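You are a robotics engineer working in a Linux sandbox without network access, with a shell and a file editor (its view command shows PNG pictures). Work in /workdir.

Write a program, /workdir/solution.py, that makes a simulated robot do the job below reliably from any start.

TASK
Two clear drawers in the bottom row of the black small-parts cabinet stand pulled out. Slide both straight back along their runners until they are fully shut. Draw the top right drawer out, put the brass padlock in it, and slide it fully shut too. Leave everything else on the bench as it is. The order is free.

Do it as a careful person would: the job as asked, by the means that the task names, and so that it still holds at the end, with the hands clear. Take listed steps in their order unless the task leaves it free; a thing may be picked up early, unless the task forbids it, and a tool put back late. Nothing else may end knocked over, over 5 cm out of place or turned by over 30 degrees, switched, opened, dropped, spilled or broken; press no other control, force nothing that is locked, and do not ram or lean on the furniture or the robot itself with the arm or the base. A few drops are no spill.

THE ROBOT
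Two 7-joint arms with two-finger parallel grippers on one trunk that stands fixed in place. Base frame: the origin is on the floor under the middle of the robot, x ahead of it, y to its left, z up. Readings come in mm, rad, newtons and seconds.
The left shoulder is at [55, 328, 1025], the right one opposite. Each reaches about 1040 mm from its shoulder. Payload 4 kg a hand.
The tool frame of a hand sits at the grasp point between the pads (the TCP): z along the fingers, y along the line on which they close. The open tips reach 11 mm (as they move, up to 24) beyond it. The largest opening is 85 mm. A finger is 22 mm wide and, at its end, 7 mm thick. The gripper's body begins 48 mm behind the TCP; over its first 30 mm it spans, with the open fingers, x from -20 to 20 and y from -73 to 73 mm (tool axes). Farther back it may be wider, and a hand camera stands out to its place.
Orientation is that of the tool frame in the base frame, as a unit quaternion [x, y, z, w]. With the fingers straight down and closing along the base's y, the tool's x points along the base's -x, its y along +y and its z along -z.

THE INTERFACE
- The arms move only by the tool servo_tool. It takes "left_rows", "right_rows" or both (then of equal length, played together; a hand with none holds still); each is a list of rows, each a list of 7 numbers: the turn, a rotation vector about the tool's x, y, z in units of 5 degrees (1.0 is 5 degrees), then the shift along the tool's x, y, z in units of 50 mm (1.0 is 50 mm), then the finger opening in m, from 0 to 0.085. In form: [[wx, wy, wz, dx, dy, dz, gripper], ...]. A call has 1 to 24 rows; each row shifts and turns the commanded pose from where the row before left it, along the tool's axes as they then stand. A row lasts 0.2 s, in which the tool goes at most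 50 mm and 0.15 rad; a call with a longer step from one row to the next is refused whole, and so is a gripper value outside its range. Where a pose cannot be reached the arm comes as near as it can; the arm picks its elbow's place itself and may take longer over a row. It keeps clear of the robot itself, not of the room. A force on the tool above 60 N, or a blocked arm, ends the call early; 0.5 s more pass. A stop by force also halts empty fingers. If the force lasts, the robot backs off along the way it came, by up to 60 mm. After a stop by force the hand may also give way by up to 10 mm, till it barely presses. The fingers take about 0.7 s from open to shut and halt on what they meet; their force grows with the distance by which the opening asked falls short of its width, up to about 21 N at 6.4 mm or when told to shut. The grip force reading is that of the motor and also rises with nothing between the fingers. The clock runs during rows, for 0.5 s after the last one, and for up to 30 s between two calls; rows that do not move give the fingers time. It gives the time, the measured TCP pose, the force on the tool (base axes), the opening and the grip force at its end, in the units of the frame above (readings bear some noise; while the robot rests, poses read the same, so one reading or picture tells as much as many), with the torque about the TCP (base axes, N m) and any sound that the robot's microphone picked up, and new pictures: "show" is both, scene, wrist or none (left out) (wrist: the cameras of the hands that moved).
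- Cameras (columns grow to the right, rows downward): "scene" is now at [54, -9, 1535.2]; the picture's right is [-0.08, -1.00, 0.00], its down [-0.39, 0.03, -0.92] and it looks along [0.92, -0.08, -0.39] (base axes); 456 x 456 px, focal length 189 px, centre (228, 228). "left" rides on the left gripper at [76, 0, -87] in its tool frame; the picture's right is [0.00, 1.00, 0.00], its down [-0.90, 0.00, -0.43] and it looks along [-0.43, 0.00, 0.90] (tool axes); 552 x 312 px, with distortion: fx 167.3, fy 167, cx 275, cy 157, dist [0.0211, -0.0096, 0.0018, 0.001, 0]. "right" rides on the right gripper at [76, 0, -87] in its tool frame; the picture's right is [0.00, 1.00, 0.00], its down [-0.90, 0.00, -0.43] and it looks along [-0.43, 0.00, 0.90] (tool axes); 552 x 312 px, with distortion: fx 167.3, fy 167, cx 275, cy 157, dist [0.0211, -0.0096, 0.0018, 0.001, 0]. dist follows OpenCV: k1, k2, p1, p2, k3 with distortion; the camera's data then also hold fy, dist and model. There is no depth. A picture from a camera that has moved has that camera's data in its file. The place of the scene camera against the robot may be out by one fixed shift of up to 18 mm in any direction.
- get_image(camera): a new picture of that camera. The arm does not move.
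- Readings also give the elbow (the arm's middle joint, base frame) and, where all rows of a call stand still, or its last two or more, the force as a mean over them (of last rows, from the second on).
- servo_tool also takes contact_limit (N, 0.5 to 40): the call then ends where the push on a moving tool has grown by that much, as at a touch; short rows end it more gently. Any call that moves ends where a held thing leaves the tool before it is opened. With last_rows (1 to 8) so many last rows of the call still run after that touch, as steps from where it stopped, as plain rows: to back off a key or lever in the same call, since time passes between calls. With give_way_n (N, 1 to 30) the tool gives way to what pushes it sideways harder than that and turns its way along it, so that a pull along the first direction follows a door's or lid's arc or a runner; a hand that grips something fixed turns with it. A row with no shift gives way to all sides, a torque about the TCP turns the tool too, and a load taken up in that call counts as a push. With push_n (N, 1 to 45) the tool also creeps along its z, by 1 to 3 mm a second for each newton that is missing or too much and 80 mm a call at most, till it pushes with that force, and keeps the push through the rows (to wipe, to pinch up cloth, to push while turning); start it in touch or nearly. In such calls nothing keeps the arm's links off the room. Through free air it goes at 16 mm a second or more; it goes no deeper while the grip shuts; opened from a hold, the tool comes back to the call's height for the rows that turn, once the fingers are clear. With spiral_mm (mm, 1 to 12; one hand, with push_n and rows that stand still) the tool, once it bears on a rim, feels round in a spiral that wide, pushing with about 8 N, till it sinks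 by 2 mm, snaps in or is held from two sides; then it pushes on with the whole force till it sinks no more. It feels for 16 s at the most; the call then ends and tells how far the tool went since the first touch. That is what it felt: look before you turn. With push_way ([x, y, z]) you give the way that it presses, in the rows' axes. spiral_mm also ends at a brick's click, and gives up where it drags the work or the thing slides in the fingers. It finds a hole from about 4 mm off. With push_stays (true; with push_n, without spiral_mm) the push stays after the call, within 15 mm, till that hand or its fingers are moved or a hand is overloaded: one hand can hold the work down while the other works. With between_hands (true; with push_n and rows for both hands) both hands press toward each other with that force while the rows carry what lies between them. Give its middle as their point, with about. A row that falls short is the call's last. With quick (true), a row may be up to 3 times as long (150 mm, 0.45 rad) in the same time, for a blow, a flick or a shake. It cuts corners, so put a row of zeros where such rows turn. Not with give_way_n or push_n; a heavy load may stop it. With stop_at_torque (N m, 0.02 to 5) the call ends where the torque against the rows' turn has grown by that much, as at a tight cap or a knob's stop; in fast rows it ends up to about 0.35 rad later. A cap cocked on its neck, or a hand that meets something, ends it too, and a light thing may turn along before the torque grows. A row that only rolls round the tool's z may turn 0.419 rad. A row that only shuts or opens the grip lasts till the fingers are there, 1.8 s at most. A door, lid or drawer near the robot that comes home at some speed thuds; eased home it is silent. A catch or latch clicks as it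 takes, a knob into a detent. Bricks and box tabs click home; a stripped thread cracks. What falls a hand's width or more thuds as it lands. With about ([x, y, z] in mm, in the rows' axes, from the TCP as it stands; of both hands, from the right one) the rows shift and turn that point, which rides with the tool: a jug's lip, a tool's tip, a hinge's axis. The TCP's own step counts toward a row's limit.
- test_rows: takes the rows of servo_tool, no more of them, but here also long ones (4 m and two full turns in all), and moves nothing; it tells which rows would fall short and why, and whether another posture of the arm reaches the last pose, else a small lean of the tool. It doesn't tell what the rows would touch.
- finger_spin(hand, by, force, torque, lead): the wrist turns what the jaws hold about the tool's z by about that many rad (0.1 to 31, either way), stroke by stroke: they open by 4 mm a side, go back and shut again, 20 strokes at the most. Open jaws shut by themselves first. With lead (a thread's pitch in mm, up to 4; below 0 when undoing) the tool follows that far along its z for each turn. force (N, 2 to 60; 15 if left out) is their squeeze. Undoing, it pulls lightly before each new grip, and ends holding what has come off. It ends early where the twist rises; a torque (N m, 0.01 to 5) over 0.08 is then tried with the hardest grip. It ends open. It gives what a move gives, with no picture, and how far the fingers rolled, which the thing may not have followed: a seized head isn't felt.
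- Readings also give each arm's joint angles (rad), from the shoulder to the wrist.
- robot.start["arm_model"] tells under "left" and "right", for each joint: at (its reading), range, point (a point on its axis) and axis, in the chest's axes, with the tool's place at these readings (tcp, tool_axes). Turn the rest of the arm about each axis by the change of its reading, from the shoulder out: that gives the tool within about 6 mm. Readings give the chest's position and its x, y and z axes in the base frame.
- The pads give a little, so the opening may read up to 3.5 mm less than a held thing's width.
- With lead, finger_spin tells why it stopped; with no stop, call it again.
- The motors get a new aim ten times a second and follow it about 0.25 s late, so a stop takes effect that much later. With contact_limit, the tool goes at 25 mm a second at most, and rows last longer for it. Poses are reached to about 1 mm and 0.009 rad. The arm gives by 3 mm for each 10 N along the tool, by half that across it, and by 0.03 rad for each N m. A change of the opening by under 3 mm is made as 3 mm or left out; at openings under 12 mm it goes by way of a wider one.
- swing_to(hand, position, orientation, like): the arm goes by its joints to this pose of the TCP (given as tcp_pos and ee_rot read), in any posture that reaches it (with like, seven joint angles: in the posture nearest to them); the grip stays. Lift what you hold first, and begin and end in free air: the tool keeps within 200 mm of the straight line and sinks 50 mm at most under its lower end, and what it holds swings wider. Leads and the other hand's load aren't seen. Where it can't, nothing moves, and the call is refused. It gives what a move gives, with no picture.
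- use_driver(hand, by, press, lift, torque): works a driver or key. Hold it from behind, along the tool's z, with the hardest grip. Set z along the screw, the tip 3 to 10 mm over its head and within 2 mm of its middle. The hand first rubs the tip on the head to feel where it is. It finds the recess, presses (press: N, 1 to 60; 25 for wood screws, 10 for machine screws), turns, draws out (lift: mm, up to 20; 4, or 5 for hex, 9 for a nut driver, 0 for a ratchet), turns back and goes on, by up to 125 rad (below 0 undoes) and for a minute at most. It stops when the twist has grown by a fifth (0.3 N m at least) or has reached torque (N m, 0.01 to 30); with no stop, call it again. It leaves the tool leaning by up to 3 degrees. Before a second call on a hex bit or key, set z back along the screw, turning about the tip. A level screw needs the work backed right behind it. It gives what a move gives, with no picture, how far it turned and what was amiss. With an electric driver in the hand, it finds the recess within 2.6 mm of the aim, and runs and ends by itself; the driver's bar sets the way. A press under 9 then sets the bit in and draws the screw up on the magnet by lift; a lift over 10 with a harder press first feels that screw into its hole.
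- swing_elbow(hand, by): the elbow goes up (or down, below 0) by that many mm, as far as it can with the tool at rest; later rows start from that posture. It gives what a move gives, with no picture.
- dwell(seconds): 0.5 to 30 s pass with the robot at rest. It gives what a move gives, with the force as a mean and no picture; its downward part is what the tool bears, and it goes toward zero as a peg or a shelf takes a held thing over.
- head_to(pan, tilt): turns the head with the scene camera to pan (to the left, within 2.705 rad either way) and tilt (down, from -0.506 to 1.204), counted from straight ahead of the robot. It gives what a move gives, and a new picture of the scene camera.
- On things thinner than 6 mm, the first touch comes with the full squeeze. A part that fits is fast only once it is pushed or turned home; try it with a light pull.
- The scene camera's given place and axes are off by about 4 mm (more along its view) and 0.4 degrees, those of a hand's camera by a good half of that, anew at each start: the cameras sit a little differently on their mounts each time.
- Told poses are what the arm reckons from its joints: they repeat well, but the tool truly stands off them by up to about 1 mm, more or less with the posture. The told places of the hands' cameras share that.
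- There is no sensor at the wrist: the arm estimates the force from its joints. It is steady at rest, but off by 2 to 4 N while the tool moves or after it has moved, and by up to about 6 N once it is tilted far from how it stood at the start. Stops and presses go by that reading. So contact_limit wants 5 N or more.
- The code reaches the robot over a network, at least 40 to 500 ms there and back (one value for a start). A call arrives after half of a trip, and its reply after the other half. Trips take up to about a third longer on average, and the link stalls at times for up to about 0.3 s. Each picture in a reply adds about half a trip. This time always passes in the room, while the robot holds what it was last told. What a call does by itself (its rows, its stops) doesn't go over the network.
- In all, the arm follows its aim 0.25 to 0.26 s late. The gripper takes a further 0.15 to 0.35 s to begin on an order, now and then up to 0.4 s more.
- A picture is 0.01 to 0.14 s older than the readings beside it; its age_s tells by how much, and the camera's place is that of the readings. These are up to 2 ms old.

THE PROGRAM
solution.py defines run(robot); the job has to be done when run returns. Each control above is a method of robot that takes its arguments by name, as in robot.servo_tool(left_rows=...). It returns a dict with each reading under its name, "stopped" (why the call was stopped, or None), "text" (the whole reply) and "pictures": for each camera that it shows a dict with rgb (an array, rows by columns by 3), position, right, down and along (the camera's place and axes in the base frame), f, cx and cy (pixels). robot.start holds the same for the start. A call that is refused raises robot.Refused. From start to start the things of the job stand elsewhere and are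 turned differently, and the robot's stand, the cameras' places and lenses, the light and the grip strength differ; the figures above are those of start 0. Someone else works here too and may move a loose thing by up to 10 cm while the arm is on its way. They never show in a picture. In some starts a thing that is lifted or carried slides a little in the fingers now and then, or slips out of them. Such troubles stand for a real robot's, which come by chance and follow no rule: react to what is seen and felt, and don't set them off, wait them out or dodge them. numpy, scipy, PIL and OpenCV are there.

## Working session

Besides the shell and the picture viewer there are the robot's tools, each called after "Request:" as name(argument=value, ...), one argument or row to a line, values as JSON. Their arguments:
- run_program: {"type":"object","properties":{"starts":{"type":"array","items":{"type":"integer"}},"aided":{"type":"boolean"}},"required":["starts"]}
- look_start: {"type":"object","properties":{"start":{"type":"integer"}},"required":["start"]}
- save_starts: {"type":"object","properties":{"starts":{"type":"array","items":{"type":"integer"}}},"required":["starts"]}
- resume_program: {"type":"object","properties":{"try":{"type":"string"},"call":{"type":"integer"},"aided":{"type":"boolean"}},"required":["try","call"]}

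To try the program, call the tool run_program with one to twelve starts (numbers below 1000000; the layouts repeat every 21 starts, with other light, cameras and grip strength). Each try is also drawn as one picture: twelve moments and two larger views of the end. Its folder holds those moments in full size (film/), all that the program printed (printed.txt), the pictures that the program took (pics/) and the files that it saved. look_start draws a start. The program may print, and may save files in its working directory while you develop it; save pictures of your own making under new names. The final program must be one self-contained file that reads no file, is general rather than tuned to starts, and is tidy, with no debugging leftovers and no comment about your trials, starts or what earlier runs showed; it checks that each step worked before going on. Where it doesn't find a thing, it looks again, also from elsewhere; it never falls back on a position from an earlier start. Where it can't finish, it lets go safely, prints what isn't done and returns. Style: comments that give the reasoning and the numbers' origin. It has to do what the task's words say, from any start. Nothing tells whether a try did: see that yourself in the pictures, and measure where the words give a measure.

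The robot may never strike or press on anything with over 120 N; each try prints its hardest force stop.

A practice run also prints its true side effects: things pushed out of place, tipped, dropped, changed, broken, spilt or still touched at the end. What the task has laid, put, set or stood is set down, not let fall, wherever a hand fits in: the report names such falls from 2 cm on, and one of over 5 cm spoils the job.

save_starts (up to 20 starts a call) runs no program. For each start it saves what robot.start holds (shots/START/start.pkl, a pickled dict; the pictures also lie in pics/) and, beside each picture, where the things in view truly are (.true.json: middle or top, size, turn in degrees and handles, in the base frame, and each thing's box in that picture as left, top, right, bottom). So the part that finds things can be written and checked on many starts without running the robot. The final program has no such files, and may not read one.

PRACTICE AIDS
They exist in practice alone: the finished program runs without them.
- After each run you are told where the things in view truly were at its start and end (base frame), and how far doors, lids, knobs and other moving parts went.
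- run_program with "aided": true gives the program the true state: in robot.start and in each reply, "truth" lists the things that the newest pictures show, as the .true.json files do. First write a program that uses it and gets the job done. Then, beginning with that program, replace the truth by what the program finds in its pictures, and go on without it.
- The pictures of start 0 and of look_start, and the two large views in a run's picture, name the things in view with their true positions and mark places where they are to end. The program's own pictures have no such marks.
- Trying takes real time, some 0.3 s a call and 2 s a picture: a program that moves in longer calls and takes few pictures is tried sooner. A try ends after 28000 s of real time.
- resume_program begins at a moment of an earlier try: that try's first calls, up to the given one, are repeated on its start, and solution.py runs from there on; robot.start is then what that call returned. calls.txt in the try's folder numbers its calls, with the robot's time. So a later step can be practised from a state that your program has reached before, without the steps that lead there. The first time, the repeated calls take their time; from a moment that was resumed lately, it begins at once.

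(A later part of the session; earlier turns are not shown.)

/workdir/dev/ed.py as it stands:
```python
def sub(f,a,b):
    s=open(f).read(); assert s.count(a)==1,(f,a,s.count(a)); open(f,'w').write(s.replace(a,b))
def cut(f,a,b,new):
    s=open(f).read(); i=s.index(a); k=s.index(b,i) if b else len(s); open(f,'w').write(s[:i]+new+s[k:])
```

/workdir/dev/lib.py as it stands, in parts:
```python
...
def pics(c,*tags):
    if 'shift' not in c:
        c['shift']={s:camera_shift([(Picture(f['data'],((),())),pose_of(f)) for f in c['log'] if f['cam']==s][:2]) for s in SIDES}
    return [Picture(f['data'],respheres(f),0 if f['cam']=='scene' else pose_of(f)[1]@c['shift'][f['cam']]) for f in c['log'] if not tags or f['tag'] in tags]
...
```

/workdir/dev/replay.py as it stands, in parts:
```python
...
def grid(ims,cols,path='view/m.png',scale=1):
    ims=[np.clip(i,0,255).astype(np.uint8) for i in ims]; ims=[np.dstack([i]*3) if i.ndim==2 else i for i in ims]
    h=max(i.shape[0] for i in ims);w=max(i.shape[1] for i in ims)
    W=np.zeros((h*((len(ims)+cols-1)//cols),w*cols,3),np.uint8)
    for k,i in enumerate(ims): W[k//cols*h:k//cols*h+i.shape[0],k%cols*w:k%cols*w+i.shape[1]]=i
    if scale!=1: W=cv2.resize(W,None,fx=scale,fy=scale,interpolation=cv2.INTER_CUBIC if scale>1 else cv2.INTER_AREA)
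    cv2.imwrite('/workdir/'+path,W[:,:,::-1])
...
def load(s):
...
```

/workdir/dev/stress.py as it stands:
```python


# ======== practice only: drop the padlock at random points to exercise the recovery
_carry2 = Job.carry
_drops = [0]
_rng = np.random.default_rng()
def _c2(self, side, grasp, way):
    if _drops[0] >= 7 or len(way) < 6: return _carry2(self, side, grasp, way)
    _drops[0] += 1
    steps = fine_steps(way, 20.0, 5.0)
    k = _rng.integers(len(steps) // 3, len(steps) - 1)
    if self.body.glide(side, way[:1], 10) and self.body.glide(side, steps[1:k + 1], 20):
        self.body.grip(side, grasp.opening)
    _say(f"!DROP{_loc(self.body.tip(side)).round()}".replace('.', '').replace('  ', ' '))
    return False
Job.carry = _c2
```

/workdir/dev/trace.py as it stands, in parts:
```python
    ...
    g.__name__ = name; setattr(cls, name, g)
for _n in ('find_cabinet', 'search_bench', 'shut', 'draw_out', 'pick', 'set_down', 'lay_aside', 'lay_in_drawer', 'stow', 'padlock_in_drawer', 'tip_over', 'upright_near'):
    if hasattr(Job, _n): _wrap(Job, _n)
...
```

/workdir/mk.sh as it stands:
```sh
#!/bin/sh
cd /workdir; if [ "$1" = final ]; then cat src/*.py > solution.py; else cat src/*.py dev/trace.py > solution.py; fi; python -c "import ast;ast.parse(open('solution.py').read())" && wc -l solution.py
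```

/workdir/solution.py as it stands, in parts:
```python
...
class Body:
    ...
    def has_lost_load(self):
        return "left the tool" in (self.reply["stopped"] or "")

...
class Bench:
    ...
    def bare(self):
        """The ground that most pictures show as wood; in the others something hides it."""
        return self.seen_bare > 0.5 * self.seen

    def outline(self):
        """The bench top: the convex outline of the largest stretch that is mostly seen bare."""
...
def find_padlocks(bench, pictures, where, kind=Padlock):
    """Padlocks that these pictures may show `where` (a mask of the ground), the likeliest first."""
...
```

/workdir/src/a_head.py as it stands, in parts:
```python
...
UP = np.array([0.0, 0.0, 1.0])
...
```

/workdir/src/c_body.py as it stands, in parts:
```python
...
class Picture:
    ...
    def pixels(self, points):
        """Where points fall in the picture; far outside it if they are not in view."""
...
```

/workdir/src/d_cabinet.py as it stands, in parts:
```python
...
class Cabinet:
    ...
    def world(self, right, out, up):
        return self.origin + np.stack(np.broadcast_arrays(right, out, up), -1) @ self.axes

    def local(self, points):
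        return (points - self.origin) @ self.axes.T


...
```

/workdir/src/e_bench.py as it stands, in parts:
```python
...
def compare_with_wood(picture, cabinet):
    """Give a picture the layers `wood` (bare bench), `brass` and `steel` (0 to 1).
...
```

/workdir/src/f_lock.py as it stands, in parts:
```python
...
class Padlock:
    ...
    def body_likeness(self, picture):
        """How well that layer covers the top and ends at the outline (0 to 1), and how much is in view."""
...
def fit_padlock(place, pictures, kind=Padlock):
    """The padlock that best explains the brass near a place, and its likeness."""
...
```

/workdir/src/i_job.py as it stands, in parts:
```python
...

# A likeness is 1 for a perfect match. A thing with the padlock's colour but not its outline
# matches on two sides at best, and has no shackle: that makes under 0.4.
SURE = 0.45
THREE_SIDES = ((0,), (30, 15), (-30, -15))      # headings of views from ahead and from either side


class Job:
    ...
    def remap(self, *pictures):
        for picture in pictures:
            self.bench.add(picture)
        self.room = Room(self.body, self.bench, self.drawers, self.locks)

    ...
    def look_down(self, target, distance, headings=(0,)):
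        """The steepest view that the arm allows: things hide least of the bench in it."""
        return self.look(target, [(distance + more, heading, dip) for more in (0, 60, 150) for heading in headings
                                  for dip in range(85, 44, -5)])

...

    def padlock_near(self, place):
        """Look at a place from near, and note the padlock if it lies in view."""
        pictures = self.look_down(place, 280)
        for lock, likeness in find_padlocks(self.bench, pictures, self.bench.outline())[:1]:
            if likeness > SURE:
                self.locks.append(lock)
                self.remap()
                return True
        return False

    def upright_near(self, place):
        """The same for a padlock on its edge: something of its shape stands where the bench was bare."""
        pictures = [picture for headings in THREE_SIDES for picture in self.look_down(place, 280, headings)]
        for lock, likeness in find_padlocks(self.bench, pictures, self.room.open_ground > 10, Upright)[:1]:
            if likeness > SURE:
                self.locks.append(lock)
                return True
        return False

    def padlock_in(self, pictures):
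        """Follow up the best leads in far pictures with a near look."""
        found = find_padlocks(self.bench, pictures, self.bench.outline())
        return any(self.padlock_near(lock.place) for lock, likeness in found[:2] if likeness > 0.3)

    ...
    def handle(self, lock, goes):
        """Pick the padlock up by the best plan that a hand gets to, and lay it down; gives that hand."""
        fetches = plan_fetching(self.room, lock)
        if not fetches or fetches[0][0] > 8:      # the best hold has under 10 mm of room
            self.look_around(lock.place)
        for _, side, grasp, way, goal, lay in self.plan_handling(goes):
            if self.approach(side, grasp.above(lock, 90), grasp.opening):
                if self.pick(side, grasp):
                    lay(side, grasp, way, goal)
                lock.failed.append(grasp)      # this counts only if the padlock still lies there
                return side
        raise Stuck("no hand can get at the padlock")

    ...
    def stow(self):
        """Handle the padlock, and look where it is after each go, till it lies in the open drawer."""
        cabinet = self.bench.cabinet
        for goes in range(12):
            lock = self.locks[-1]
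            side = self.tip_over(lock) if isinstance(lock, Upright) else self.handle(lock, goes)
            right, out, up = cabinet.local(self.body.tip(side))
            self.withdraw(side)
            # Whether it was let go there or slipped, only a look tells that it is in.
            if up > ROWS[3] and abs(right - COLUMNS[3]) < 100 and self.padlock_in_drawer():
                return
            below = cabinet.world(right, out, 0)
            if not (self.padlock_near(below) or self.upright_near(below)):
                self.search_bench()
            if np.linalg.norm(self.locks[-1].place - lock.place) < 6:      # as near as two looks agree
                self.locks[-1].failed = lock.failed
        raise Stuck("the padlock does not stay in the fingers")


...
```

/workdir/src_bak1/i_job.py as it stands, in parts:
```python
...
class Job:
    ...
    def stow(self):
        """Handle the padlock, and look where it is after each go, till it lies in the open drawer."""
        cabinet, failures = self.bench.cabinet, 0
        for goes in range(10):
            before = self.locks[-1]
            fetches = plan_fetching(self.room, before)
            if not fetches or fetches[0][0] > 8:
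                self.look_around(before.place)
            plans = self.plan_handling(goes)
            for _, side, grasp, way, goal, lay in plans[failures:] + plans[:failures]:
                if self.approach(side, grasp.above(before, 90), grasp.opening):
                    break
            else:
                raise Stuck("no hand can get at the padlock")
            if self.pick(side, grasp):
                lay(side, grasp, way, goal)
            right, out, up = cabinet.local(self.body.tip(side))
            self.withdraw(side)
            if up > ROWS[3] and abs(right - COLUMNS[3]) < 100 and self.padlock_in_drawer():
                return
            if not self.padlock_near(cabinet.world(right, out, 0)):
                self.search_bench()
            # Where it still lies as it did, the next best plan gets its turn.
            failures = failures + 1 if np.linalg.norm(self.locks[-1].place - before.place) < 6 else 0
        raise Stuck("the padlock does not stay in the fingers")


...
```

Request:
run_program(
  starts=[150,151,152,153,154,155,156,157,158,159],
)

```text
start 150: the program ran to its end; ended at 377 s after 123 calls; force stops 0; side effects: none; picture: runs/025_start150/film.png
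truly, at the start (base frame, mm): bottom left fixings cabinet drawer middle [830.0, -101.0, 909.0], slid to 100.0 (shut 0.0, open 125.0); bottom second fixings cabinet drawer middle [761.0, -169.0, 909.0], slid to 100.0 (shut 0.0, open 125.0); top right fixings cabinet drawer middle [695.0, -377.0, 1128.0], slid to 0.0 (shut 0.0, open 125.0); padlock middle [957.0, 319.0, 887.0], turned -151.0 degrees; top right fixings cabinet drawer inside top [696.0, -378.0, 1111.0], turned -135.0 degrees; second right fixings cabinet drawer middle [695.0, -377.0, 1055.0], slid to 0.0 (shut 0.0, open 125.0); third right fixings cabinet drawer middle [695.0, -377.0, 982.0], slid to 0.0 (shut 0.0, open 125.0); top third fixings cabinet drawer middle [763.0, -309.0, 1128.0], slid to 0.0 (shut 0.0, open 125.0); second third fixings cabinet drawer middle [763.0, -309.0, 1055.0], slid to 0.0 (shut 0.0, open 125.0); bottom right fixings cabinet drawer middle [695.0, -377.0, 909.0], slid to 0.0 (shut 0.0, open 125.0); third third fixings cabinet drawer middle [763.0, -309.0, 982.0], slid to 0.0 (shut 0.0, open 125.0); folding rule middle [801.0, -278.0, 1197.0], turned -137.0 degrees; bottom third fixings cabinet drawer middle [763.0, -309.0, 909.0], slid to 0.0 (shut 0.0, open 125.0); top second fixings cabinet drawer middle [832.0, -240.0, 1128.0], slid to 0.0 (shut 0.0, open 125.0); second second fixings cabinet drawer middle [832.0, -240.0, 1055.0], slid to 0.0 (shut 0.0, open 125.0); torch middle [388.0, -62.0, 902.0], turned -130.0 degrees
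truly, at the end (base frame, mm): bottom left fixings cabinet drawer middle [900.0, -171.0, 909.0], slid to -0.0 (shut 0.0, open 125.0); bottom second fixings cabinet drawer middle [832.0, -240.0, 909.0], slid to -0.0 (shut 0.0, open 125.0); top right fixings cabinet drawer middle [695.0, -377.0, 1128.0], slid to -0.0 (shut 0.0, open 125.0); padlock middle [673.0, -357.0, 1118.0], turned 43.0 degrees
truly, parts that move: bottom left fixings cabinet drawer slides from 0 (shut) to 125 (open) mm: 100 at the start, -0 to 100 on the way, -0 at the end; bottom second fixings cabinet drawer slides from 0 (shut) to 125 (open) mm: 100 at the start, -0 to 100 on the way, -0 at the end; top right fixings cabinet drawer slides from 0 (shut) to 125 (open) mm: 0 at the start, 0 to 124.8 on the way, -0 at the end; second right fixings cabinet drawer slides from 0 (shut) to 125 (open) mm: 0 at the start, 0 to 0 on the way, 0 at the end; third right fixings cabinet drawer slides from 0 (shut) to 125 (open) mm: 0 at the start, 0 to 0 on the way, 0 at the end; top third fixings cabinet drawer slides from 0 (shut) to 125 (open) mm: 0 at the start, 0 to 0 on the way, 0 at the end; second third fixings cabinet drawer slides from 0 (shut) to 125 (open) mm: 0 at the start, 0 to 0 on the way, 0 at the end; bottom right fixings cabinet drawer slides from 0 (shut) to 125 (open) mm: 0 at the start, 0 to 0 on the way, 0 at the end

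start 151: the program ran to its end; ended at 356 s after 112 calls; force stops 0; side effects: none; picture: runs/025_start151/film.png
truly, at the start (base frame, mm): bottom left fixings cabinet drawer middle [830.0, -30.0, 909.0], slid to 100.0 (shut 0.0, open 125.0); bottom second fixings cabinet drawer middle [761.0, -99.0, 909.0], slid to 100.0 (shut 0.0, open 125.0); top right fixings cabinet drawer middle [695.0, -306.0, 1128.0], slid to 0.0 (shut 0.0, open 125.0); top right fixings cabinet drawer inside top [696.0, -308.0, 1111.0], turned -135.0 degrees; second right fixings cabinet drawer middle [695.0, -306.0, 1055.0], slid to 0.0 (shut 0.0, open 125.0); third right fixings cabinet drawer middle [695.0, -306.0, 982.0], slid to 0.0 (shut 0.0, open 125.0); top third fixings cabinet drawer middle [763.0, -238.0, 1128.0], slid to 0.0 (shut 0.0, open 125.0); second third fixings cabinet drawer middle [763.0, -238.0, 1055.0], slid to 0.0 (shut 0.0, open 125.0); bottom right fixings cabinet drawer middle [695.0, -306.0, 909.0], slid to 0.0 (shut 0.0, open 125.0); third third fixings cabinet drawer middle [763.0, -238.0, 982.0], slid to 0.0 (shut 0.0, open 125.0); folding rule middle [801.0, -207.0, 1197.0], turned -137.0 degrees; bottom third fixings cabinet drawer middle [763.0, -238.0, 909.0], slid to 0.0 (shut 0.0, open 125.0); top second fixings cabinet drawer middle [832.0, -169.0, 1128.0], slid to 0.0 (shut 0.0, open 125.0); second second fixings cabinet drawer middle [832.0, -169.0, 1055.0], slid to 0.0 (shut 0.0, open 125.0); safety goggles middle [559.0, 36.0, 917.0], turned -115.0 degrees; third second fixings cabinet drawer middle [832.0, -169.0, 982.0], slid to 0.0 (shut 0.0, open 125.0)
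truly, at the end (base frame, mm): bottom left fixings cabinet drawer middle [900.0, -101.0, 909.0], slid to -0.0 (shut 0.0, open 125.0); bottom second fixings cabinet drawer middle [832.0, -169.0, 909.0], slid to -0.0 (shut 0.0, open 125.0); top right fixings cabinet drawer middle [695.0, -306.0, 1128.0], slid to -0.0 (shut 0.0, open 125.0); padlock middle [685.0, -297.0, 1118.0], turned -134.0 degrees
truly, parts that move: bottom left fixings cabinet drawer slides from 0 (shut) to 125 (open) mm: 100 at the start, -0 to 100 on the way, -0 at the end; bottom second fixings cabinet drawer slides from 0 (shut) to 125 (open) mm: 100 at the start, -0 to 100 on the way, -0 at the end; top right fixings cabinet drawer slides from 0 (shut) to 125 (open) mm: 0 at the start, 0 to 124.8 on the way, -0 at the end; second right fixings cabinet drawer slides from 0 (shut) to 125 (open) mm: 0 at the start, 0 to 0 on the way, 0 at the end; third right fixings cabinet drawer slides from 0 (shut) to 125 (open) mm: 0 at the start, 0 to 0 on the way, 0 at the end; top third fixings cabinet drawer slides from 0 (shut) to 125 (open) mm: 0 at the start, 0 to 0 on the way, 0 at the end; second third fixings cabinet drawer slides from 0 (shut) to 125 (open) mm: 0 at the start, 0 to 0 on the way, 0 at the end; bottom right fixings cabinet drawer slides from 0 (shut) to 125 (open) mm: 0 at the start, 0 to 0 on the way, 0 at the end

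start 152: the program ran to its end; ended at 258 s after 82 calls; force stops 0; side effects: none; picture: runs/025_start152/film.png
truly, at the start (base frame, mm): bottom left fixings cabinet drawer middle [908.0, -135.0, 909.0], slid to 100.0 (shut 0.0, open 125.0); bottom second fixings cabinet drawer middle [908.0, -232.0, 909.0], slid to 100.0 (shut 0.0, open 125.0); top right fixings cabinet drawer middle [1008.0, -426.0, 1128.0], slid to 0.0 (shut 0.0, open 125.0); padlock middle [638.0, 92.0, 887.0], turned 90.0 degrees; torch middle [568.0, -420.0, 902.0], turned -85.0 degrees; thirteen millimetre socket middle [598.0, 320.0, 902.0], turned 30.0 degrees; eight millimetre socket middle [598.0, 360.0, 902.0], turned 0.0 degrees; seventeen millimetre socket middle [598.0, 280.0, 902.0], turned 60.0 degrees; safety goggles middle [669.0, -279.0, 917.0], turned -70.0 degrees; pencil middle [535.0, 100.0, 884.0], turned -75.0 degrees; spring clamp middle [726.0, 295.0, 892.0], turned -100.0 degrees; wooden mallet middle [695.0, 620.0, 910.0], turned -88.0 degrees
truly, at the end (base frame, mm): bottom left fixings cabinet drawer middle [1008.0, -135.0, 909.0], slid to -0.0 (shut 0.0, open 125.0); bottom second fixings cabinet drawer middle [1008.0, -232.0, 909.0], slid to -0.0 (shut 0.0, open 125.0); top right fixings cabinet drawer middle [1008.0, -426.0, 1128.0], slid to -0.0 (shut 0.0, open 125.0); padlock middle [978.0, -425.0, 1118.0], turned 89.0 degrees; top right fixings cabinet drawer inside top [1010.0, -426.0, 1111.0], turned -90.0 degrees
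truly, parts that move: bottom left fixings cabinet drawer slides from 0 (shut) to 125 (open) mm: 100 at the start, -0 to 100 on the way, -0 at the end; bottom second fixings cabinet drawer slides from 0 (shut) to 125 (open) mm: 100 at the start, -0 to 100 on the way, -0 at the end; top right fixings cabinet drawer slides from 0 (shut) to 125 (open) mm: 0 at the start, 0 to 124.8 on the way, -0 at the end; second third fixings cabinet drawer slides from 0 (shut) to 125 (open) mm: 0 at the start, 0 to 0 on the way, 0 at the end; second second fixings cabinet drawer slides from 0 (shut) to 125 (open) mm: 0 at the start, 0 to 0 on the way, 0 at the end; top third fixings cabinet drawer slides from 0 (shut) to 125 (open) mm: 0 at the start, 0 to 0 on the way, 0 at the end; top second fixings cabinet drawer slides from 0 (shut) to 125 (open) mm: 0 at the start, 0 to 0 on the way, 0 at the end; third third fixings cabinet drawer slides from 0 (shut) to 125 (open) mm: 0 at the start, 0 to 0 on the way, 0 at the end

start 153: the program ran to its end; ended at 330 s after 118 calls; force stops 0; side effects: none; picture: runs/025_start153/film.png
truly, at the start (base frame, mm): bottom left fixings cabinet drawer middle [908.0, 65.0, 909.0], slid to 100.0 (shut 0.0, open 125.0); bottom second fixings cabinet drawer middle [908.0, -32.0, 909.0], slid to 100.0 (shut 0.0, open 125.0); top right fixings cabinet drawer middle [1008.0, -226.0, 1128.0], slid to 0.0 (shut 0.0, open 125.0); padlock middle [677.0, 339.0, 887.0], turned -81.0 degrees; torch middle [568.0, -220.0, 902.0], turned -85.0 degrees; pencil middle [598.0, 340.0, 884.0], turned -75.0 degrees; seventeen millimetre socket middle [598.0, 480.0, 902.0], turned 60.0 degrees; thirteen millimetre socket middle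 [598.0, 520.0, 902.0], turned 30.0 degrees; eight millimetre socket middle [598.0, 560.0, 902.0], turned 0.0 degrees; mug middle [718.0, 200.0, 927.0], turned -60.0 degrees; safety goggles middle [669.0, -79.0, 917.0], turned -70.0 degrees
truly, at the end (base frame, mm): bottom left fixings cabinet drawer middle [1008.0, 65.0, 909.0], slid to -0.0 (shut 0.0, open 125.0); bottom second fixings cabinet drawer middle [1008.0, -32.0, 909.0], slid to -0.0 (shut 0.0, open 125.0); top right fixings cabinet drawer middle [1008.0, -226.0, 1128.0], slid to -0.0 (shut 0.0, open 125.0); padlock middle [984.0, -226.0, 1118.0], turned 89.0 degrees; top right fixings cabinet drawer inside top [1010.0, -226.0, 1111.0], turned -90.0 degrees
truly, parts that move: bottom left fixings cabinet drawer slides from 0 (shut) to 125 (open) mm: 100 at the start, -0 to 100 on the way, -0 at the end; bottom second fixings cabinet drawer slides from 0 (shut) to 125 (open) mm: 100 at the start, -0 to 100 on the way, -0 at the end; top right fixings cabinet drawer slides from 0 (shut) to 125 (open) mm: 0 at the start, 0 to 124.8 on the way, -0 at the end; top third fixings cabinet drawer slides from 0 (shut) to 125 (open) mm: 0 at the start, 0 to 0 on the way, 0 at the end; second third fixings cabinet drawer slides from 0 (shut) to 125 (open) mm: 0 at the start, 0 to 0 on the way, 0 at the end; top second fixings cabinet drawer slides from 0 (shut) to 125 (open) mm: 0 at the start, 0 to 0 on the way, 0 at the end; second second fixings cabinet drawer slides from 0 (shut) to 125 (open) mm: 0 at the start, 0 to 0 on the way, 0 at the end; third third fixings cabinet drawer slides from 0 (shut) to 125 (open) mm: 0 at the start, 0 to 0 on the way, 0 at the end

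start 154: the program ran to its end; ended at 331 s after 101 calls; force stops 0; side effects: none; picture: runs/025_start154/film.png
truly, at the start (base frame, mm): bottom left fixings cabinet drawer middle [908.0, 165.0, 909.0], slid to 100.0 (shut 0.0, open 125.0); bottom second fixings cabinet drawer middle [908.0, 68.0, 909.0], slid to 100.0 (shut 0.0, open 125.0); top right fixings cabinet drawer middle [1008.0, -126.0, 1128.0], slid to 0.0 (shut 0.0, open 125.0); padlock middle [599.0, 463.0, 887.0], turned -147.0 degrees; top right fixings cabinet drawer inside top [1010.0, -126.0, 1111.0], turned -90.0 degrees; pencil middle [499.0, 400.0, 884.0], turned -75.0 degrees; mug middle [619.0, 260.0, 927.0], turned -60.0 degrees; torch middle [568.0, -120.0, 902.0], turned -85.0 degrees; seventeen millimetre socket middle [598.0, 580.0, 902.0], turned 60.0 degrees; tape measure middle [729.0, 380.0, 913.0], turned -40.0 degrees; thirteen millimetre socket middle [598.0, 620.0, 902.0], turned 30.0 degrees
truly, at the end (base frame, mm): bottom left fixings cabinet drawer middle [1008.0, 165.0, 909.0], slid to -0.0 (shut 0.0, open 125.0); bottom second fixings cabinet drawer middle [1008.0, 68.0, 909.0], slid to -0.0 (shut 0.0, open 125.0); top right fixings cabinet drawer middle [1008.0, -126.0, 1128.0], slid to -0.0 (shut 0.0, open 125.0); padlock middle [972.0, -122.0, 1118.0], turned 90.0 degrees; top right fixings cabinet drawer inside top [1010.0, -126.0, 1111.0], turned -90.0 degrees
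truly, parts that move: bottom left fixings cabinet drawer slides from 0 (shut) to 125 (open) mm: 100 at the start, -0 to 100 on the way, -0 at the end; bottom second fixings cabinet drawer slides from 0 (shut) to 125 (open) mm: 100 at the start, -0 to 100 on the way, -0 at the end; top right fixings cabinet drawer slides from 0 (shut) to 125 (open) mm: 0 at the start, 0 to 124.8 on the way, -0 at the end; second second fixings cabinet drawer slides from 0 (shut) to 125 (open) mm: 0 at the start, 0 to 0 on the way, 0 at the end; top second fixings cabinet drawer slides from 0 (shut) to 125 (open) mm: 0 at the start, 0 to 0 on the way, 0 at the end; second third fixings cabinet drawer slides from 0 (shut) to 125 (open) mm: 0 at the start, 0 to 0 on the way, 0 at the end; top third fixings cabinet drawer slides from 0 (shut) to 125 (open) mm: 0 at the start, 0 to 0 on the way, 0 at the end; third second fixings cabinet drawer slides from 0 (shut) to 125 (open) mm: 0 at the start, 0 to 0 on the way, 0 at the end

start 155: the program ran to its end; ended at 810 s after 264 calls; force stops 0; side effects: none; picture: runs/025_start155/film.png
truly, at the start (base frame, mm): bottom left fixings cabinet drawer middle [900.0, -30.0, 909.0], slid to 100.0 (shut 0.0, open 125.0); bottom second fixings cabinet drawer middle [832.0, -99.0, 909.0], slid to 100.0 (shut 0.0, open 125.0); top right fixings cabinet drawer middle [765.0, -306.0, 1128.0], slid to 0.0 (shut 0.0, open 125.0); padlock middle [868.0, 296.0, 887.0], turned 25.0 degrees; top right fixings cabinet drawer inside top [767.0, -308.0, 1111.0], turned -135.0 degrees; second right fixings cabinet drawer middle [765.0, -306.0, 1055.0], slid to 0.0 (shut 0.0, open 125.0); torch middle [458.0, 8.0, 902.0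], turned -130.0 degrees; third right fixings cabinet drawer middle [765.0, -306.0, 982.0], slid to 0.0 (shut 0.0, open 125.0); safety goggles middle [629.0, 36.0, 917.0], turned -115.0 degrees
truly, at the end (base frame, mm): bottom left fixings cabinet drawer middle [971.0, -101.0, 909.0], slid to -0.0 (shut 0.0, open 125.0); bottom second fixings cabinet drawer middle [903.0, -169.0, 909.0], slid to -0.0 (shut 0.0, open 125.0); top right fixings cabinet drawer middle [765.0, -306.0, 1128.0], slid to -0.0 (shut 0.0, open 125.0); padlock middle [744.0, -283.0, 1118.0], turned 44.0 degrees; top right fixings cabinet drawer inside top [767.0, -308.0, 1111.0], turned -135.0 degrees
truly, parts that move: bottom left fixings cabinet drawer slides from 0 (shut) to 125 (open) mm: 100 at the start, -0 to 100 on the way, -0 at the end; bottom second fixings cabinet drawer slides from 0 (shut) to 125 (open) mm: 100 at the start, -0 to 100 on the way, -0 at the end; top right fixings cabinet drawer slides from 0 (shut) to 125 (open) mm: 0 at the start, 0 to 124.8 on the way, -0 at the end; second right fixings cabinet drawer slides from 0 (shut) to 125 (open) mm: 0 at the start, 0 to 0 on the way, 0 at the end; third right fixings cabinet drawer slides from 0 (shut) to 125 (open) mm: 0 at the start, 0 to 0 on the way, 0 at the end; second third fixings cabinet drawer slides from 0 (shut) to 125 (open) mm: 0 at the start, 0 to 0 on the way, 0 at the end; top third fixings cabinet drawer slides from 0 (shut) to 125 (open) mm: 0 at the start, 0 to 0 on the way, 0 at the end; third third fixings cabinet drawer slides from 0 (shut) to 125 (open) mm: 0 at the start, 0 to 0 on the way, 0 at the end

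start 156: the program ran to its end; ended at 391 s after 124 calls; force stops 0; side effects: none; picture: runs/025_start156/film.png
truly, at the start (base frame, mm): bottom left fixings cabinet drawer middle [830.0, -101.0, 909.0], slid to 100.0 (shut 0.0, open 125.0); bottom second fixings cabinet drawer middle [761.0, -169.0, 909.0], slid to 100.0 (shut 0.0, open 125.0); top right fixings cabinet drawer middle [695.0, -377.0, 1128.0], slid to 0.0 (shut 0.0, open 125.0); padlock middle [947.0, 306.0, 887.0], turned 115.0 degrees; second right fixings cabinet drawer middle [695.0, -377.0, 1055.0], slid to 0.0 (shut 0.0, open 125.0); third right fixings cabinet drawer middle [695.0, -377.0, 982.0], slid to 0.0 (shut 0.0, open 125.0); top third fixings cabinet drawer middle [763.0, -309.0, 1128.0], slid to 0.0 (shut 0.0, open 125.0); second third fixings cabinet drawer middle [763.0, -309.0, 1055.0], slid to 0.0 (shut 0.0, open 125.0); bottom right fixings cabinet drawer middle [695.0, -377.0, 909.0], slid to 0.0 (shut 0.0, open 125.0); third third fixings cabinet drawer middle [763.0, -309.0, 982.0], slid to 0.0 (shut 0.0, open 125.0); folding rule middle [801.0, -278.0, 1197.0], turned -137.0 degrees; bottom third fixings cabinet drawer middle [763.0, -309.0, 909.0], slid to 0.0 (shut 0.0, open 125.0); top second fixings cabinet drawer middle [832.0, -240.0, 1128.0], slid to 0.0 (shut 0.0, open 125.0); second second fixings cabinet drawer middle [832.0, -240.0, 1055.0], slid to 0.0 (shut 0.0, open 125.0); torch middle [388.0, -62.0, 902.0], turned -130.0 degrees; third second fixings cabinet drawer middle [832.0, -240.0, 982.0], slid to 0.0 (shut 0.0, open 125.0)
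truly, at the end (base frame, mm): bottom left fixings cabinet drawer middle [900.0, -171.0, 909.0], slid to -0.0 (shut 0.0, open 125.0); bottom second fixings cabinet drawer middle [832.0, -240.0, 909.0], slid to -0.0 (shut 0.0, open 125.0); top right fixings cabinet drawer middle [695.0, -377.0, 1128.0], slid to -0.0 (shut 0.0, open 125.0); padlock middle [674.0, -357.0, 1118.0], turned 45.0 degrees; top right fixings cabinet drawer inside top [696.0, -378.0, 1111.0], turned -135.0 degrees
truly, parts that move: bottom left fixings cabinet drawer slides from 0 (shut) to 125 (open) mm: 100 at the start, -0 to 100 on the way, -0 at the end; bottom second fixings cabinet drawer slides from 0 (shut) to 125 (open) mm: 100 at the start, -0 to 100 on the way, -0 at the end; top right fixings cabinet drawer slides from 0 (shut) to 125 (open) mm: 0 at the start, 0 to 124.8 on the way, -0 at the end; second right fixings cabinet drawer slides from 0 (shut) to 125 (open) mm: 0 at the start, 0 to 0 on the way, 0 at the end; third right fixings cabinet drawer slides from 0 (shut) to 125 (open) mm: 0 at the start, 0 to 0 on the way, 0 at the end; top third fixings cabinet drawer slides from 0 (shut) to 125 (open) mm: 0 at the start, 0 to 0 on the way, 0 at the end; second third fixings cabinet drawer slides from 0 (shut) to 125 (open) mm: 0 at the start, 0 to 0 on the way, 0 at the end; bottom right fixings cabinet drawer slides from 0 (shut) to 125 (open) mm: 0 at the start, 0 to 0 on the way, 0 at the end

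start 157: the program ran to its end; ended at 341 s after 113 calls; force stops 0; side effects: none; picture: runs/025_start157/film.png
truly, at the start (base frame, mm): bottom left fixings cabinet drawer middle [971.0, -101.0, 909.0], slid to 100.0 (shut 0.0, open 125.0); bottom second fixings cabinet drawer middle [903.0, -169.0, 909.0], slid to 100.0 (shut 0.0, open 125.0); top right fixings cabinet drawer middle [836.0, -377.0, 1128.0], slid to 0.0 (shut 0.0, open 125.0); padlock middle [944.0, 279.0, 887.0], turned 178.0 degrees; top right fixings cabinet drawer inside top [837.0, -378.0, 1111.0], turned -135.0 degrees; torch middle [529.0, -62.0, 902.0], turned -130.0 degrees
truly, at the end (base frame, mm): bottom left fixings cabinet drawer middle [1042.0, -171.0, 909.0], slid to -0.0 (shut 0.0, open 125.0); bottom second fixings cabinet drawer middle [973.0, -240.0, 909.0], slid to -0.0 (shut 0.0, open 125.0); top right fixings cabinet drawer middle [836.0, -377.0, 1128.0], slid to -0.0 (shut 0.0, open 125.0); padlock middle [813.0, -354.0, 1118.0], turned 45.0 degrees; top right fixings cabinet drawer inside top [837.0, -378.0, 1111.0], turned -135.0 degrees
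truly, parts that move: bottom left fixings cabinet drawer slides from 0 (shut) to 125 (open) mm: 100 at the start, -0 to 100 on the way, -0 at the end; bottom second fixings cabinet drawer slides from 0 (shut) to 125 (open) mm: 100 at the start, -0 to 100 on the way, -0 at the end; top right fixings cabinet drawer slides from 0 (shut) to 125 (open) mm: 0 at the start, 0 to 124.8 on the way, -0 at the end; second third fixings cabinet drawer slides from 0 (shut) to 125 (open) mm: 0 at the start, 0 to 0 on the way, 0 at the end; top third fixings cabinet drawer slides from 0 (shut) to 125 (open) mm: 0 at the start, 0 to 0 on the way, 0 at the end; second right fixings cabinet drawer slides from 0 (shut) to 125 (open) mm: 0 at the start, 0 to 0 on the way, 0 at the end; third third fixings cabinet drawer slides from 0 (shut) to 125 (open) mm: 0 at the start, 0 to 0 on the way, 0 at the end; third right fixings cabinet drawer slides from 0 (shut) to 125 (open) mm: 0 at the start, 0 to 0 on the way, 0 at the end

start 158: the program ran to its end; ended at 251 s after 81 calls; force stops 0; side effects: none; picture: runs/025_start158/film.png
truly, at the start (base frame, mm): bottom left fixings cabinet drawer middle [900.0, -30.0, 909.0], slid to 100.0 (shut 0.0, open 125.0); bottom second fixings cabinet drawer middle [832.0, -99.0, 909.0], slid to 100.0 (shut 0.0, open 125.0); top right fixings cabinet drawer middle [765.0, -306.0, 1128.0], slid to 0.0 (shut 0.0, open 125.0); padlock middle [897.0, 373.0, 887.0], turned -107.0 degrees; top right fixings cabinet drawer inside top [767.0, -308.0, 1111.0], turned -135.0 degrees; second right fixings cabinet drawer middle [765.0, -306.0, 1055.0], slid to 0.0 (shut 0.0, open 125.0); torch middle [458.0, 8.0, 902.0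], turned -130.0 degrees; third right fixings cabinet drawer middle [765.0, -306.0, 982.0], slid to 0.0 (shut 0.0, open 125.0); safety goggles middle [629.0, 36.0, 917.0], turned -115.0 degrees
truly, at the end (base frame, mm): bottom left fixings cabinet drawer middle [971.0, -101.0, 909.0], slid to -0.0 (shut 0.0, open 125.0); bottom second fixings cabinet drawer middle [903.0, -169.0, 909.0], slid to -0.0 (shut 0.0, open 125.0); top right fixings cabinet drawer middle [765.0, -306.0, 1128.0], slid to -0.0 (shut 0.0, open 125.0); padlock middle [760.0, -302.0, 1118.0], turned -135.0 degrees; top right fixings cabinet drawer inside top [767.0, -308.0, 1111.0], turned -135.0 degrees
truly, parts that move: bottom left fixings cabinet drawer slides from 0 (shut) to 125 (open) mm: 100 at the start, -0 to 100 on the way, -0 at the end; bottom second fixings cabinet drawer slides from 0 (shut) to 125 (open) mm: 100 at the start, -0 to 100 on the way, -0 at the end; top right fixings cabinet drawer slides from 0 (shut) to 125 (open) mm: 0 at the start, 0 to 124.8 on the way, -0 at the end; second right fixings cabinet drawer slides from 0 (shut) to 125 (open) mm: 0 at the start, 0 to 0 on the way, 0 at the end; third right fixings cabinet drawer slides from 0 (shut) to 125 (open) mm: 0 at the start, 0 to 0 on the way, 0 at the end; second third fixings cabinet drawer slides from 0 (shut) to 125 (open) mm: 0 at the start, 0 to 0 on the way, 0 at the end; top third fixings cabinet drawer slides from 0 (shut) to 125 (open) mm: 0 at the start, 0 to 0 on the way, 0 at the end; third third fixings cabinet drawer slides from 0 (shut) to 125 (open) mm: 0 at the start, 0 to 0 on the way, 0 at the end

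start 159: the program ran to its end; ended at 400 s after 127 calls; force stops 0; side effects: none; picture: runs/025_start159/film.png
truly, at the start (base frame, mm): bottom left fixings cabinet drawer middle [658.0, 516.0, 909.0], slid to 100.0 (shut 0.0, open 125.0); bottom second fixings cabinet drawer middle [658.0, 419.0, 909.0], slid to 100.0 (shut 0.0, open 125.0); top right fixings cabinet drawer middle [758.0, 225.0, 1128.0], slid to 0.0 (shut 0.0, open 125.0); padlock middle [451.0, 920.0, 887.0], turned 114.0 degrees; pencil middle [348.0, 804.0, 884.0], turned -75.0 degrees; mug middle [468.0, 664.0, 927.0], turned -60.0 degrees; seventeen millimetre socket middle [348.0, 930.0, 902.0], turned 60.0 degrees; safety goggles middle [419.0, 371.0, 917.0], turned -70.0 degrees; thirteen millimetre socket middle [348.0, 970.0, 902.0], turned 30.0 degrees
truly, at the end (base frame, mm): bottom left fixings cabinet drawer middle [758.0, 516.0, 909.0], slid to -0.0 (shut 0.0, open 125.0); bottom second fixings cabinet drawer middle [758.0, 419.0, 909.0], slid to -0.0 (shut 0.0, open 125.0); top right fixings cabinet drawer middle [758.0, 225.0, 1128.0], slid to -0.0 (shut 0.0, open 125.0); padlock middle [754.0, 228.0, 1118.0], turned 87.0 degrees; top right fixings cabinet drawer inside top [760.0, 225.0, 1111.0], turned -90.0 degrees
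truly, parts that move: bottom left fixings cabinet drawer slides from 0 (shut) to 125 (open) mm: 100 at the start, -0 to 100 on the way, -0 at the end; bottom second fixings cabinet drawer slides from 0 (shut) to 125 (open) mm: 100 at the start, -0 to 100 on the way, -0 at the end; top right fixings cabinet drawer slides from 0 (shut) to 125 (open) mm: 0 at the start, 0 to 124.8 on the way, -0 at the end; top third fixings cabinet drawer slides from 0 (shut) to 125 (open) mm: 0 at the start, 0 to 0 on the way, 0 at the end; top second fixings cabinet drawer slides from 0 (shut) to 125 (open) mm: 0 at the start, 0 to 0 on the way, 0 at the end; second second fixings cabinet drawer slides from 0 (shut) to 125 (open) mm: 0 at the start, 0 to 0 on the way, 0 at the end; second third fixings cabinet drawer slides from 0 (shut) to 125 (open) mm: 0 at the start, 0 to 0 on the way, 0 at the end; third second fixings cabinet drawer slides from 0 (shut) to 125 (open) mm: 0 at the start, 0 to 0 on the way, 0 at the end
```

```bash
cd /workdir && python dev/brief.py 025
```

```text
025_start150 cab(z879.5,-44.8,0.88) SS see(-538,247,-61:0.69) see(-539,246,-63:0.89) pull !plan(52a;22s) pick l(90,p30,o84) gl0.95 rest([-230 300 ],200) !rooms(11,23,hz11) see(-231,302,-160:0.96) !plan(23i;1s) pick r(180,p45,o62) gl0.92 MISS see(-295,346,-161:0.82) !plan(24i;2s) pick r(180,p37,o62) gl0.89 drawer !rooms(30,17,hz21) IN shut[3,3] <c>
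025_start151 cab(z879.9,-44.8,0.86) SS see(-434,166,-45:0.70) see(-432,165,-46:0.93) pull !around(53>53) !plan(110a;19s) pick l(0,p37,o62) gl0.97 rest([-335 55 ],20) !rooms(-10,3,hz4) see(-337,54,21:0.90) !plan(17i;1s) pick r(0,p30,o62) gl0.87 drawer !rooms(23,24,hz17) IN shut[3,3] <c>
025_start152 cab(z879.5,0.3,0.88) SS see(-376,282,-179:0.70) see(-376,284,-178:0.98) pull !plan(46i;19s) pick r(180,p75,o62) gl0.99 drawer !rooms(5,15,hz28) IN shut[3,3] <c>
025_start153 cab(z875.2,0.2,0.86) SS see(-418,273,9:0.61) see(-420,272,8:0.93) pull !plan(46a;13s) pick l(0,p55,o62) gl0.96 MISS see(-465,212,17:0.90) !plan(50a;12s) pick l(0,p55,o62) gl0.96 rest([-160 370 ],0) !rooms(39,32,hz11) see(-161,370,-1:0.92) !plan(19i;1s) pick r(180,p95,o62) gl0.94 drawer !rooms(44,18,hz18) IN shut[3,3] <c>
025_start154 cab(z879.,-0.0,0.86) SS see(-454,343,-58:0.68) see(-452,344,-57:0.75) pull !plan(58a;9s) pick l(180,p55,o62) gl0.85 rest([-265 125 ],240) !rooms(30,18,hz14) see(-266,125,-122:0.89) !plan(32i;12s) pick r(180,p30,o62) gl0.88 drawer !rooms(22,24,hz17) IN shut[3,3] <c>
025_start155 cab(z880.4,-44.5,0.88) SS see(-352,261,118:0.58) see(-351,263,115:0.97) pull !around(12>12) !plan(55a;14s) pick l(190,p37,o67) gl0.90 rest([-160 335 ],140) !rooms(6,15,hz7) see(-161,335,142:0.93) !plan(22i;2s) pick l(180,p95,o62) gl0.92 drawer !rooms(25,18,hz21) SLIP[-160.8  341.8   26.5] see(-156,336,127:0.96) !plan(47i;15s) pick l(180,p95,o62) gl0.91 MISS see(-106,382,127:0.84) !plan(34i;2s) pick l(180,p95,o62) gl0.89 drawer !rooms(26,27,hz33) SLIP[ 33.5  74.6 349.1] <thud, thud> see(24,29,156:0.43) up? ! route r 2 room 32 from [204.  167.  147.5]h61p36 to [192.5 112.7  87.7]h77p32 ! route r 3 room 26 from [192.2 113.   88.1]h77p31 to [104.2 189.9 127.1]h32p46 ! route r 3 room 26 from [192.2 113.   88.1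]h77p31 to [104.2 189.9 127.1]h32p46 see(-576,335,35:0.24) SEARCH see(18,28,161:0.62) see(46,295,96:0.39) see(17,28,165:0.61) see.. see(20,29,163:0.59) see(46,294,96:0.40) see(24,33,73:0.41) see.. see(14,29,177:0.48) see(43,299,4:0.39) see(18,31,166:0.55) see(44,297,-175:0.38) see(18,28,164:0.66) !around(13>13) !plan(68a;21s) pick l(123,p37,o85) gl0.83 rest([-125 90 ],200) !rooms(15,28,hz0) see(-122,89,-172:0.92) !plan(30i;1s) pick r(180,p37,o62) gl0.89 drawer !rooms(27,15,hz26) IN shut[3,3] <c>
025_start156 cab(z879.9,-45.0,0.88) SS see(-532,229,-155:0.78) see(-531,227,-156:0.92) pull !plan(42a;19s) pick l(180,p30,o62) gl0.94 rest([-265 335 ],200) !rooms(15,18,hz4) SLIP[-533.8  225.8   35.2] SLIP[-533.5  226.2   55.7] see(-533,232,-156:0.88) !around(15>14) !plan(58a;24s) pick l(123,p45,o85) gl0.94 rest([-195 300 ],200) !rooms(15,23,hz10) see(-195,298,-169:0.95) !plan(22i;2s) pick l(180,p85,o62) gl0.85 drawer !rooms(21,22,hz17) IN shut[3,3] <c>
025_start157 cab(z879.9,-44.7,0.88) SS see(-409,320,-93:0.84) see(-409,318,-96:0.92) pull !around(8>8) !plan(86a;10s) pick l(90,p55,o73) gl0.96 rest([-230 370 ],200) !rooms(10,19,hz9) see(-232,372,-159:0.93) !plan(55i;18s) pick r(180,p30,o62) gl0.92 drawer !rooms(25,29,hz52) IN shut[3,3] <c>
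025_start158 cab(z880.8,-44.9,0.89) SS see(-422,323,-18:0.74) see(-422,323,-16:0.92) pull !plan(51i;19s) pick l(0,p55,o62) gl0.98 drawer !rooms(39,15,hz32) IN shut[3,3] <c>
025_start159 cab(z877.,-0.1,0.84) SS see(-555,223,-156:0.64) see(-552,223,-156:0.98) pull !plan(42a;38s) pick l(180,p55,o62) gl0.97 rest([-195 300 ],160) !rooms(22,18,hz13) see(-196,302,162:0.97) !plan(18i;2s) pick l(180,p30,o62) gl0.90 drawer !rooms(25,20,hz17) SLIP[ 48.5  77.3 347.1] <thud> NOT-IN see(24,112,54:0.91) !plan(18i;1s) pick l(0,p95,o62) gl0.93 drawer !rooms(21,23,hz15) IN shut[3,3] <c>
```

```bash
cd /workdir && cat > /tmp/v.py <<'EOF'
exec(open('dev/replay.py').read())
ims=[]
j=load(155); P=j.pics(); K=j.bench.cabinet; true=K.world(18,28,0)
for k,p in enumerate(P):
    if p.camera=='scene' or k<19: continue
    uv=p.pixels(true[None,None]+10*UP)[0,0]
    d=np.linalg.norm(p.place-true)
    if 30<uv[0]<520 and 30<uv[1]<280 and d<520 and len(ims)<24:
        compare_with_wood(p,K)
        l,s=fit_padlock(true,[p]); w=K.local(p.place)
        print(k,round(d),w.round(),K.local(l.place).round(),round(l.heading),round(s,2),np.round(l.body_likeness(p),2))
        u,v=uv.astype(int); c=lambda a: cv2.resize(np.ascontiguousarray(a[v-30:v+30,u-30:u+30]),None,fx=3,fy=3,interpolation=cv2.INTER_CUBIC)
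        ims+= [c(p.rgb), c(np.dstack([p.yellow,p.brass,p.steel*.7])*255)]
grid(ims,6)
EOF
python /tmp/v.py
```

```text
19 362 [224. 181. 256.] [17. 30.  0.] 169 0.41 [0.3 1. ]
20 362 [224. 181. 256.] [24. 28.  0.] 155 0.42 [0.3 1. ]
21 298 [225. 122. 194.] [18. 28.  0.] 167 0.39 [0.4 1. ]
22 303 [105. 195. 238.] [21. 31.  0.] 161 0.59 [0.6 1. ]
23 441 [-40. 252. 375.] [19. 28.  0.] 161 0.62 [0.6 1. ]
24 426 [229. 156. 348.] [15. 32.  0.] 174 0.06 [-0.  1.]
26 426 [228. 156. 348.] [17. 30.  0.] 169 0.06 [0. 1.]
31 398 [-14. 154. 376.] [20. 29.  0.] 163 0.59 [0.5 1. ]
32 427 [230. 158. 348.] [15. 33.  0.] 175 0.08 [0. 1.]
33 484 [234. 244. 375.] [20. 31.  0.] 167 0.45 [0.4 1. ]
34 342 [228. 158. 236.] [17. 28.  0.] 166 0.38 [0.3 1. ]
38 418 [238. 174. 325.] [17. 29.  0.] 166 0.29 [0.2 1. ]
```

View /workdir/view/m.png

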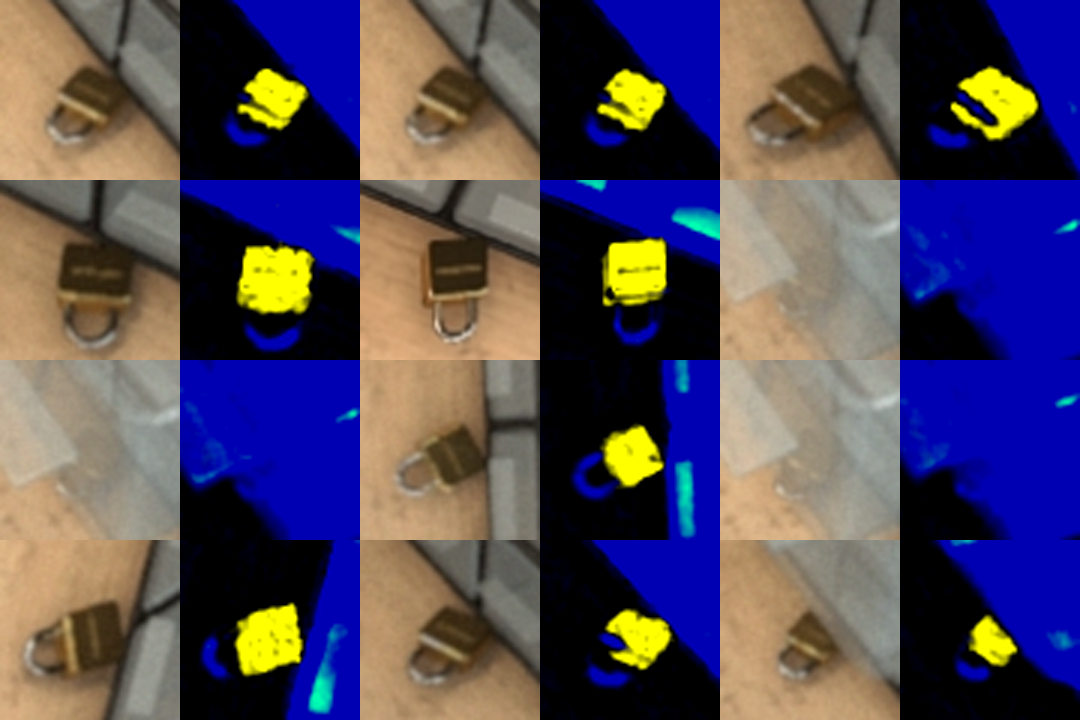

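```bash
cd /workdir && grep -n -B6 -A8 "left the" runs/025_start156/trace.txt | cut -c1-220 | head -40; grep -n "left the" -B1 -A2 runs/025_start156/calls.txt | cut -c1-330 | head
```

```text
30-  . play l False tip[-536.9  227.1    8.9]h72p29 w62.3 F[ 0.7 -2.2  0. ] left hand): the force on the tool changed by  t=196.2
31-  . play l False tip[-536.5  226.5    8.9]h72p30 w62.3 F[ 0.4 -2.   0.1] left hand): the force on the tool changed by  t=197.7
32-  . grip l 40.00 tip[-540.   225.8   10.8]h72p31 w40.0 F[ 0.9 -1.9 -0.3]   t=200.0
33- -> pick True
34- lay_aside left G(turn180,p30,o62) [[-514.7  233.7   47.8]h69p30,[-513.   234.4   52.8]h69p30,[-433.2  418.4   52.8]h67p30,[-247.1  343.3   52.8]h65p30,[-248.7  342.6   47.8]h65p30] L([-265.  335.],200) t=200.0
35-  !rooms(15,18,hz4)
36:  . play l False tip[-533.8  225.8   35.2]h69p30 w0.0 F[ 1.8 -1.2 -1.3] left hand): the held thing left the tool; th  t=201.8
37- -> lay_aside False
38: . play l False tip[-533.5  226.2   55.7]h69p30 w0.0 F[ 0.6 -1.6 -1.4] left hand): the held thing left the tool; th  t=203.1
39- . grip l 84.90 tip[-469.2  291.9  147.6]h44p61 w84.9 F[ 0.4 -0.8 -1.1]   t=209.6
40- * find_padlocks [[L([-533.3  231.7],-156),0.88],[L([-62.8 156. ],31),0.17],[L([-148.6   95.1],-14),0.14]]
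41- !around(15>14)
42- !plan(58a;24s)
43- pick left G(turn123,p45,o85) t=270.6
44-  * glance [L([-531.6  231.9],-157),0.94]
45-  . play l True tip[-523.3  240.1   19.4]h11p45 w84.9 F[-0.1 -1.2 -0.1]   t=275.5
46-  . play l False tip[-524.1  240.3    7.3]h11p45 w85.2 F[ 0.8 -1.   0.4] left hand): the force on the tool changed by  t=277.8
```

```bash
cd /workdir/src && cat > /tmp/e1.py <<'EOF'
exec(open('/workdir/dev/ed.py').read())
cut('i_job.py','''    def padlock_near(self, place):''','''    def padlock_in(self, pictures):''','''    def padlock_near(self, place):
        """Look at a place from near, from more sides if in doubt, and note the padlock if it is in view."""
        bench, pictures, found = self.bench, [], []
        for headings in THREE_SIDES:
            view = self.look_down(place, 280, headings)
            pictures += view
            found += find_padlocks(bench, view, bench.outline())
            if any(likeness > BEYOND_DOUBT for _, likeness in found):
                break
        else:
            # A fall may have left it on its edge, on ground that was bare. That is judged only
            # where the views are steep, and no longer once three pushes have not laid it flat.
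            if not all(isinstance(lock, Upright) for lock in self.locks[-3:]):
                where = (self.room.open_ground > 10) & (np.linalg.norm(bench.ground - place, axis=2) < 200)
                found += find_padlocks(bench, pictures, where, Upright)
        lock, likeness = max(found, key=lambda pair: pair[1], default=(None, 0.0))
        if likeness > SURE:
            self.locks.append(lock)
            self.remap()
        return likeness > SURE

''')
cut('i_job.py','''# A likeness is 1''','''THREE_SIDES =''','''# A likeness is 1 for a perfect match. A thing with the padlock's colour but not its outline
# matches on two sides at best, and has no shackle: that makes under 0.4. The padlock on its
# edge, seen aslant, may match a flat one on three sides: that makes under 0.6.
SURE, BEYOND_DOUBT = 0.45, 0.6
''')
sub('i_job.py','''            below = cabinet.world(right, out, 0)
            if not (self.padlock_near(below) or self.upright_near(below)):
''','''            if not self.padlock_near(cabinet.world(right, out, 0)):
''')
sub('i_job.py','''                lock.failed.append(grasp)      # this counts only if the padlock still lies there
''','''                # This counts only if the padlock still lies there. A slip says nothing about the spot.
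                if not self.body.has_lost_load():
                    lock.failed.append(grasp)
''')
EOF
python /tmp/e1.py && cd .. && sed -i "s/, 'tip_over', 'upright_near')/, 'tip_over')/" dev/trace.py && python - <<'EOF'
exec(open('/workdir/dev/ed.py').read())
sub('/workdir/dev/brief.py',"""m=re.findall(r'L\\(\\[\\s*(\\S+)\\s+(\\S+)\\s*\\],(\\S+?)\\),(\\S+?)\\]',s); out.append('see('""","""m=re.findall(r'L\\(\\[\\s*(\\S+)\\s+(\\S+)\\s*\\],(\\S+?)\\),(\\S+?)\\]',s); out.append(('up(' if 'UL(' in s else 'see(')""")
EOF
./mk.sh && cat dev/stress.py >> solution.py && sed -i 's/if _drops\[0\] >= 7/if _drops[0] >= 5/' solution.py
```

```text
1665 solution.py
```

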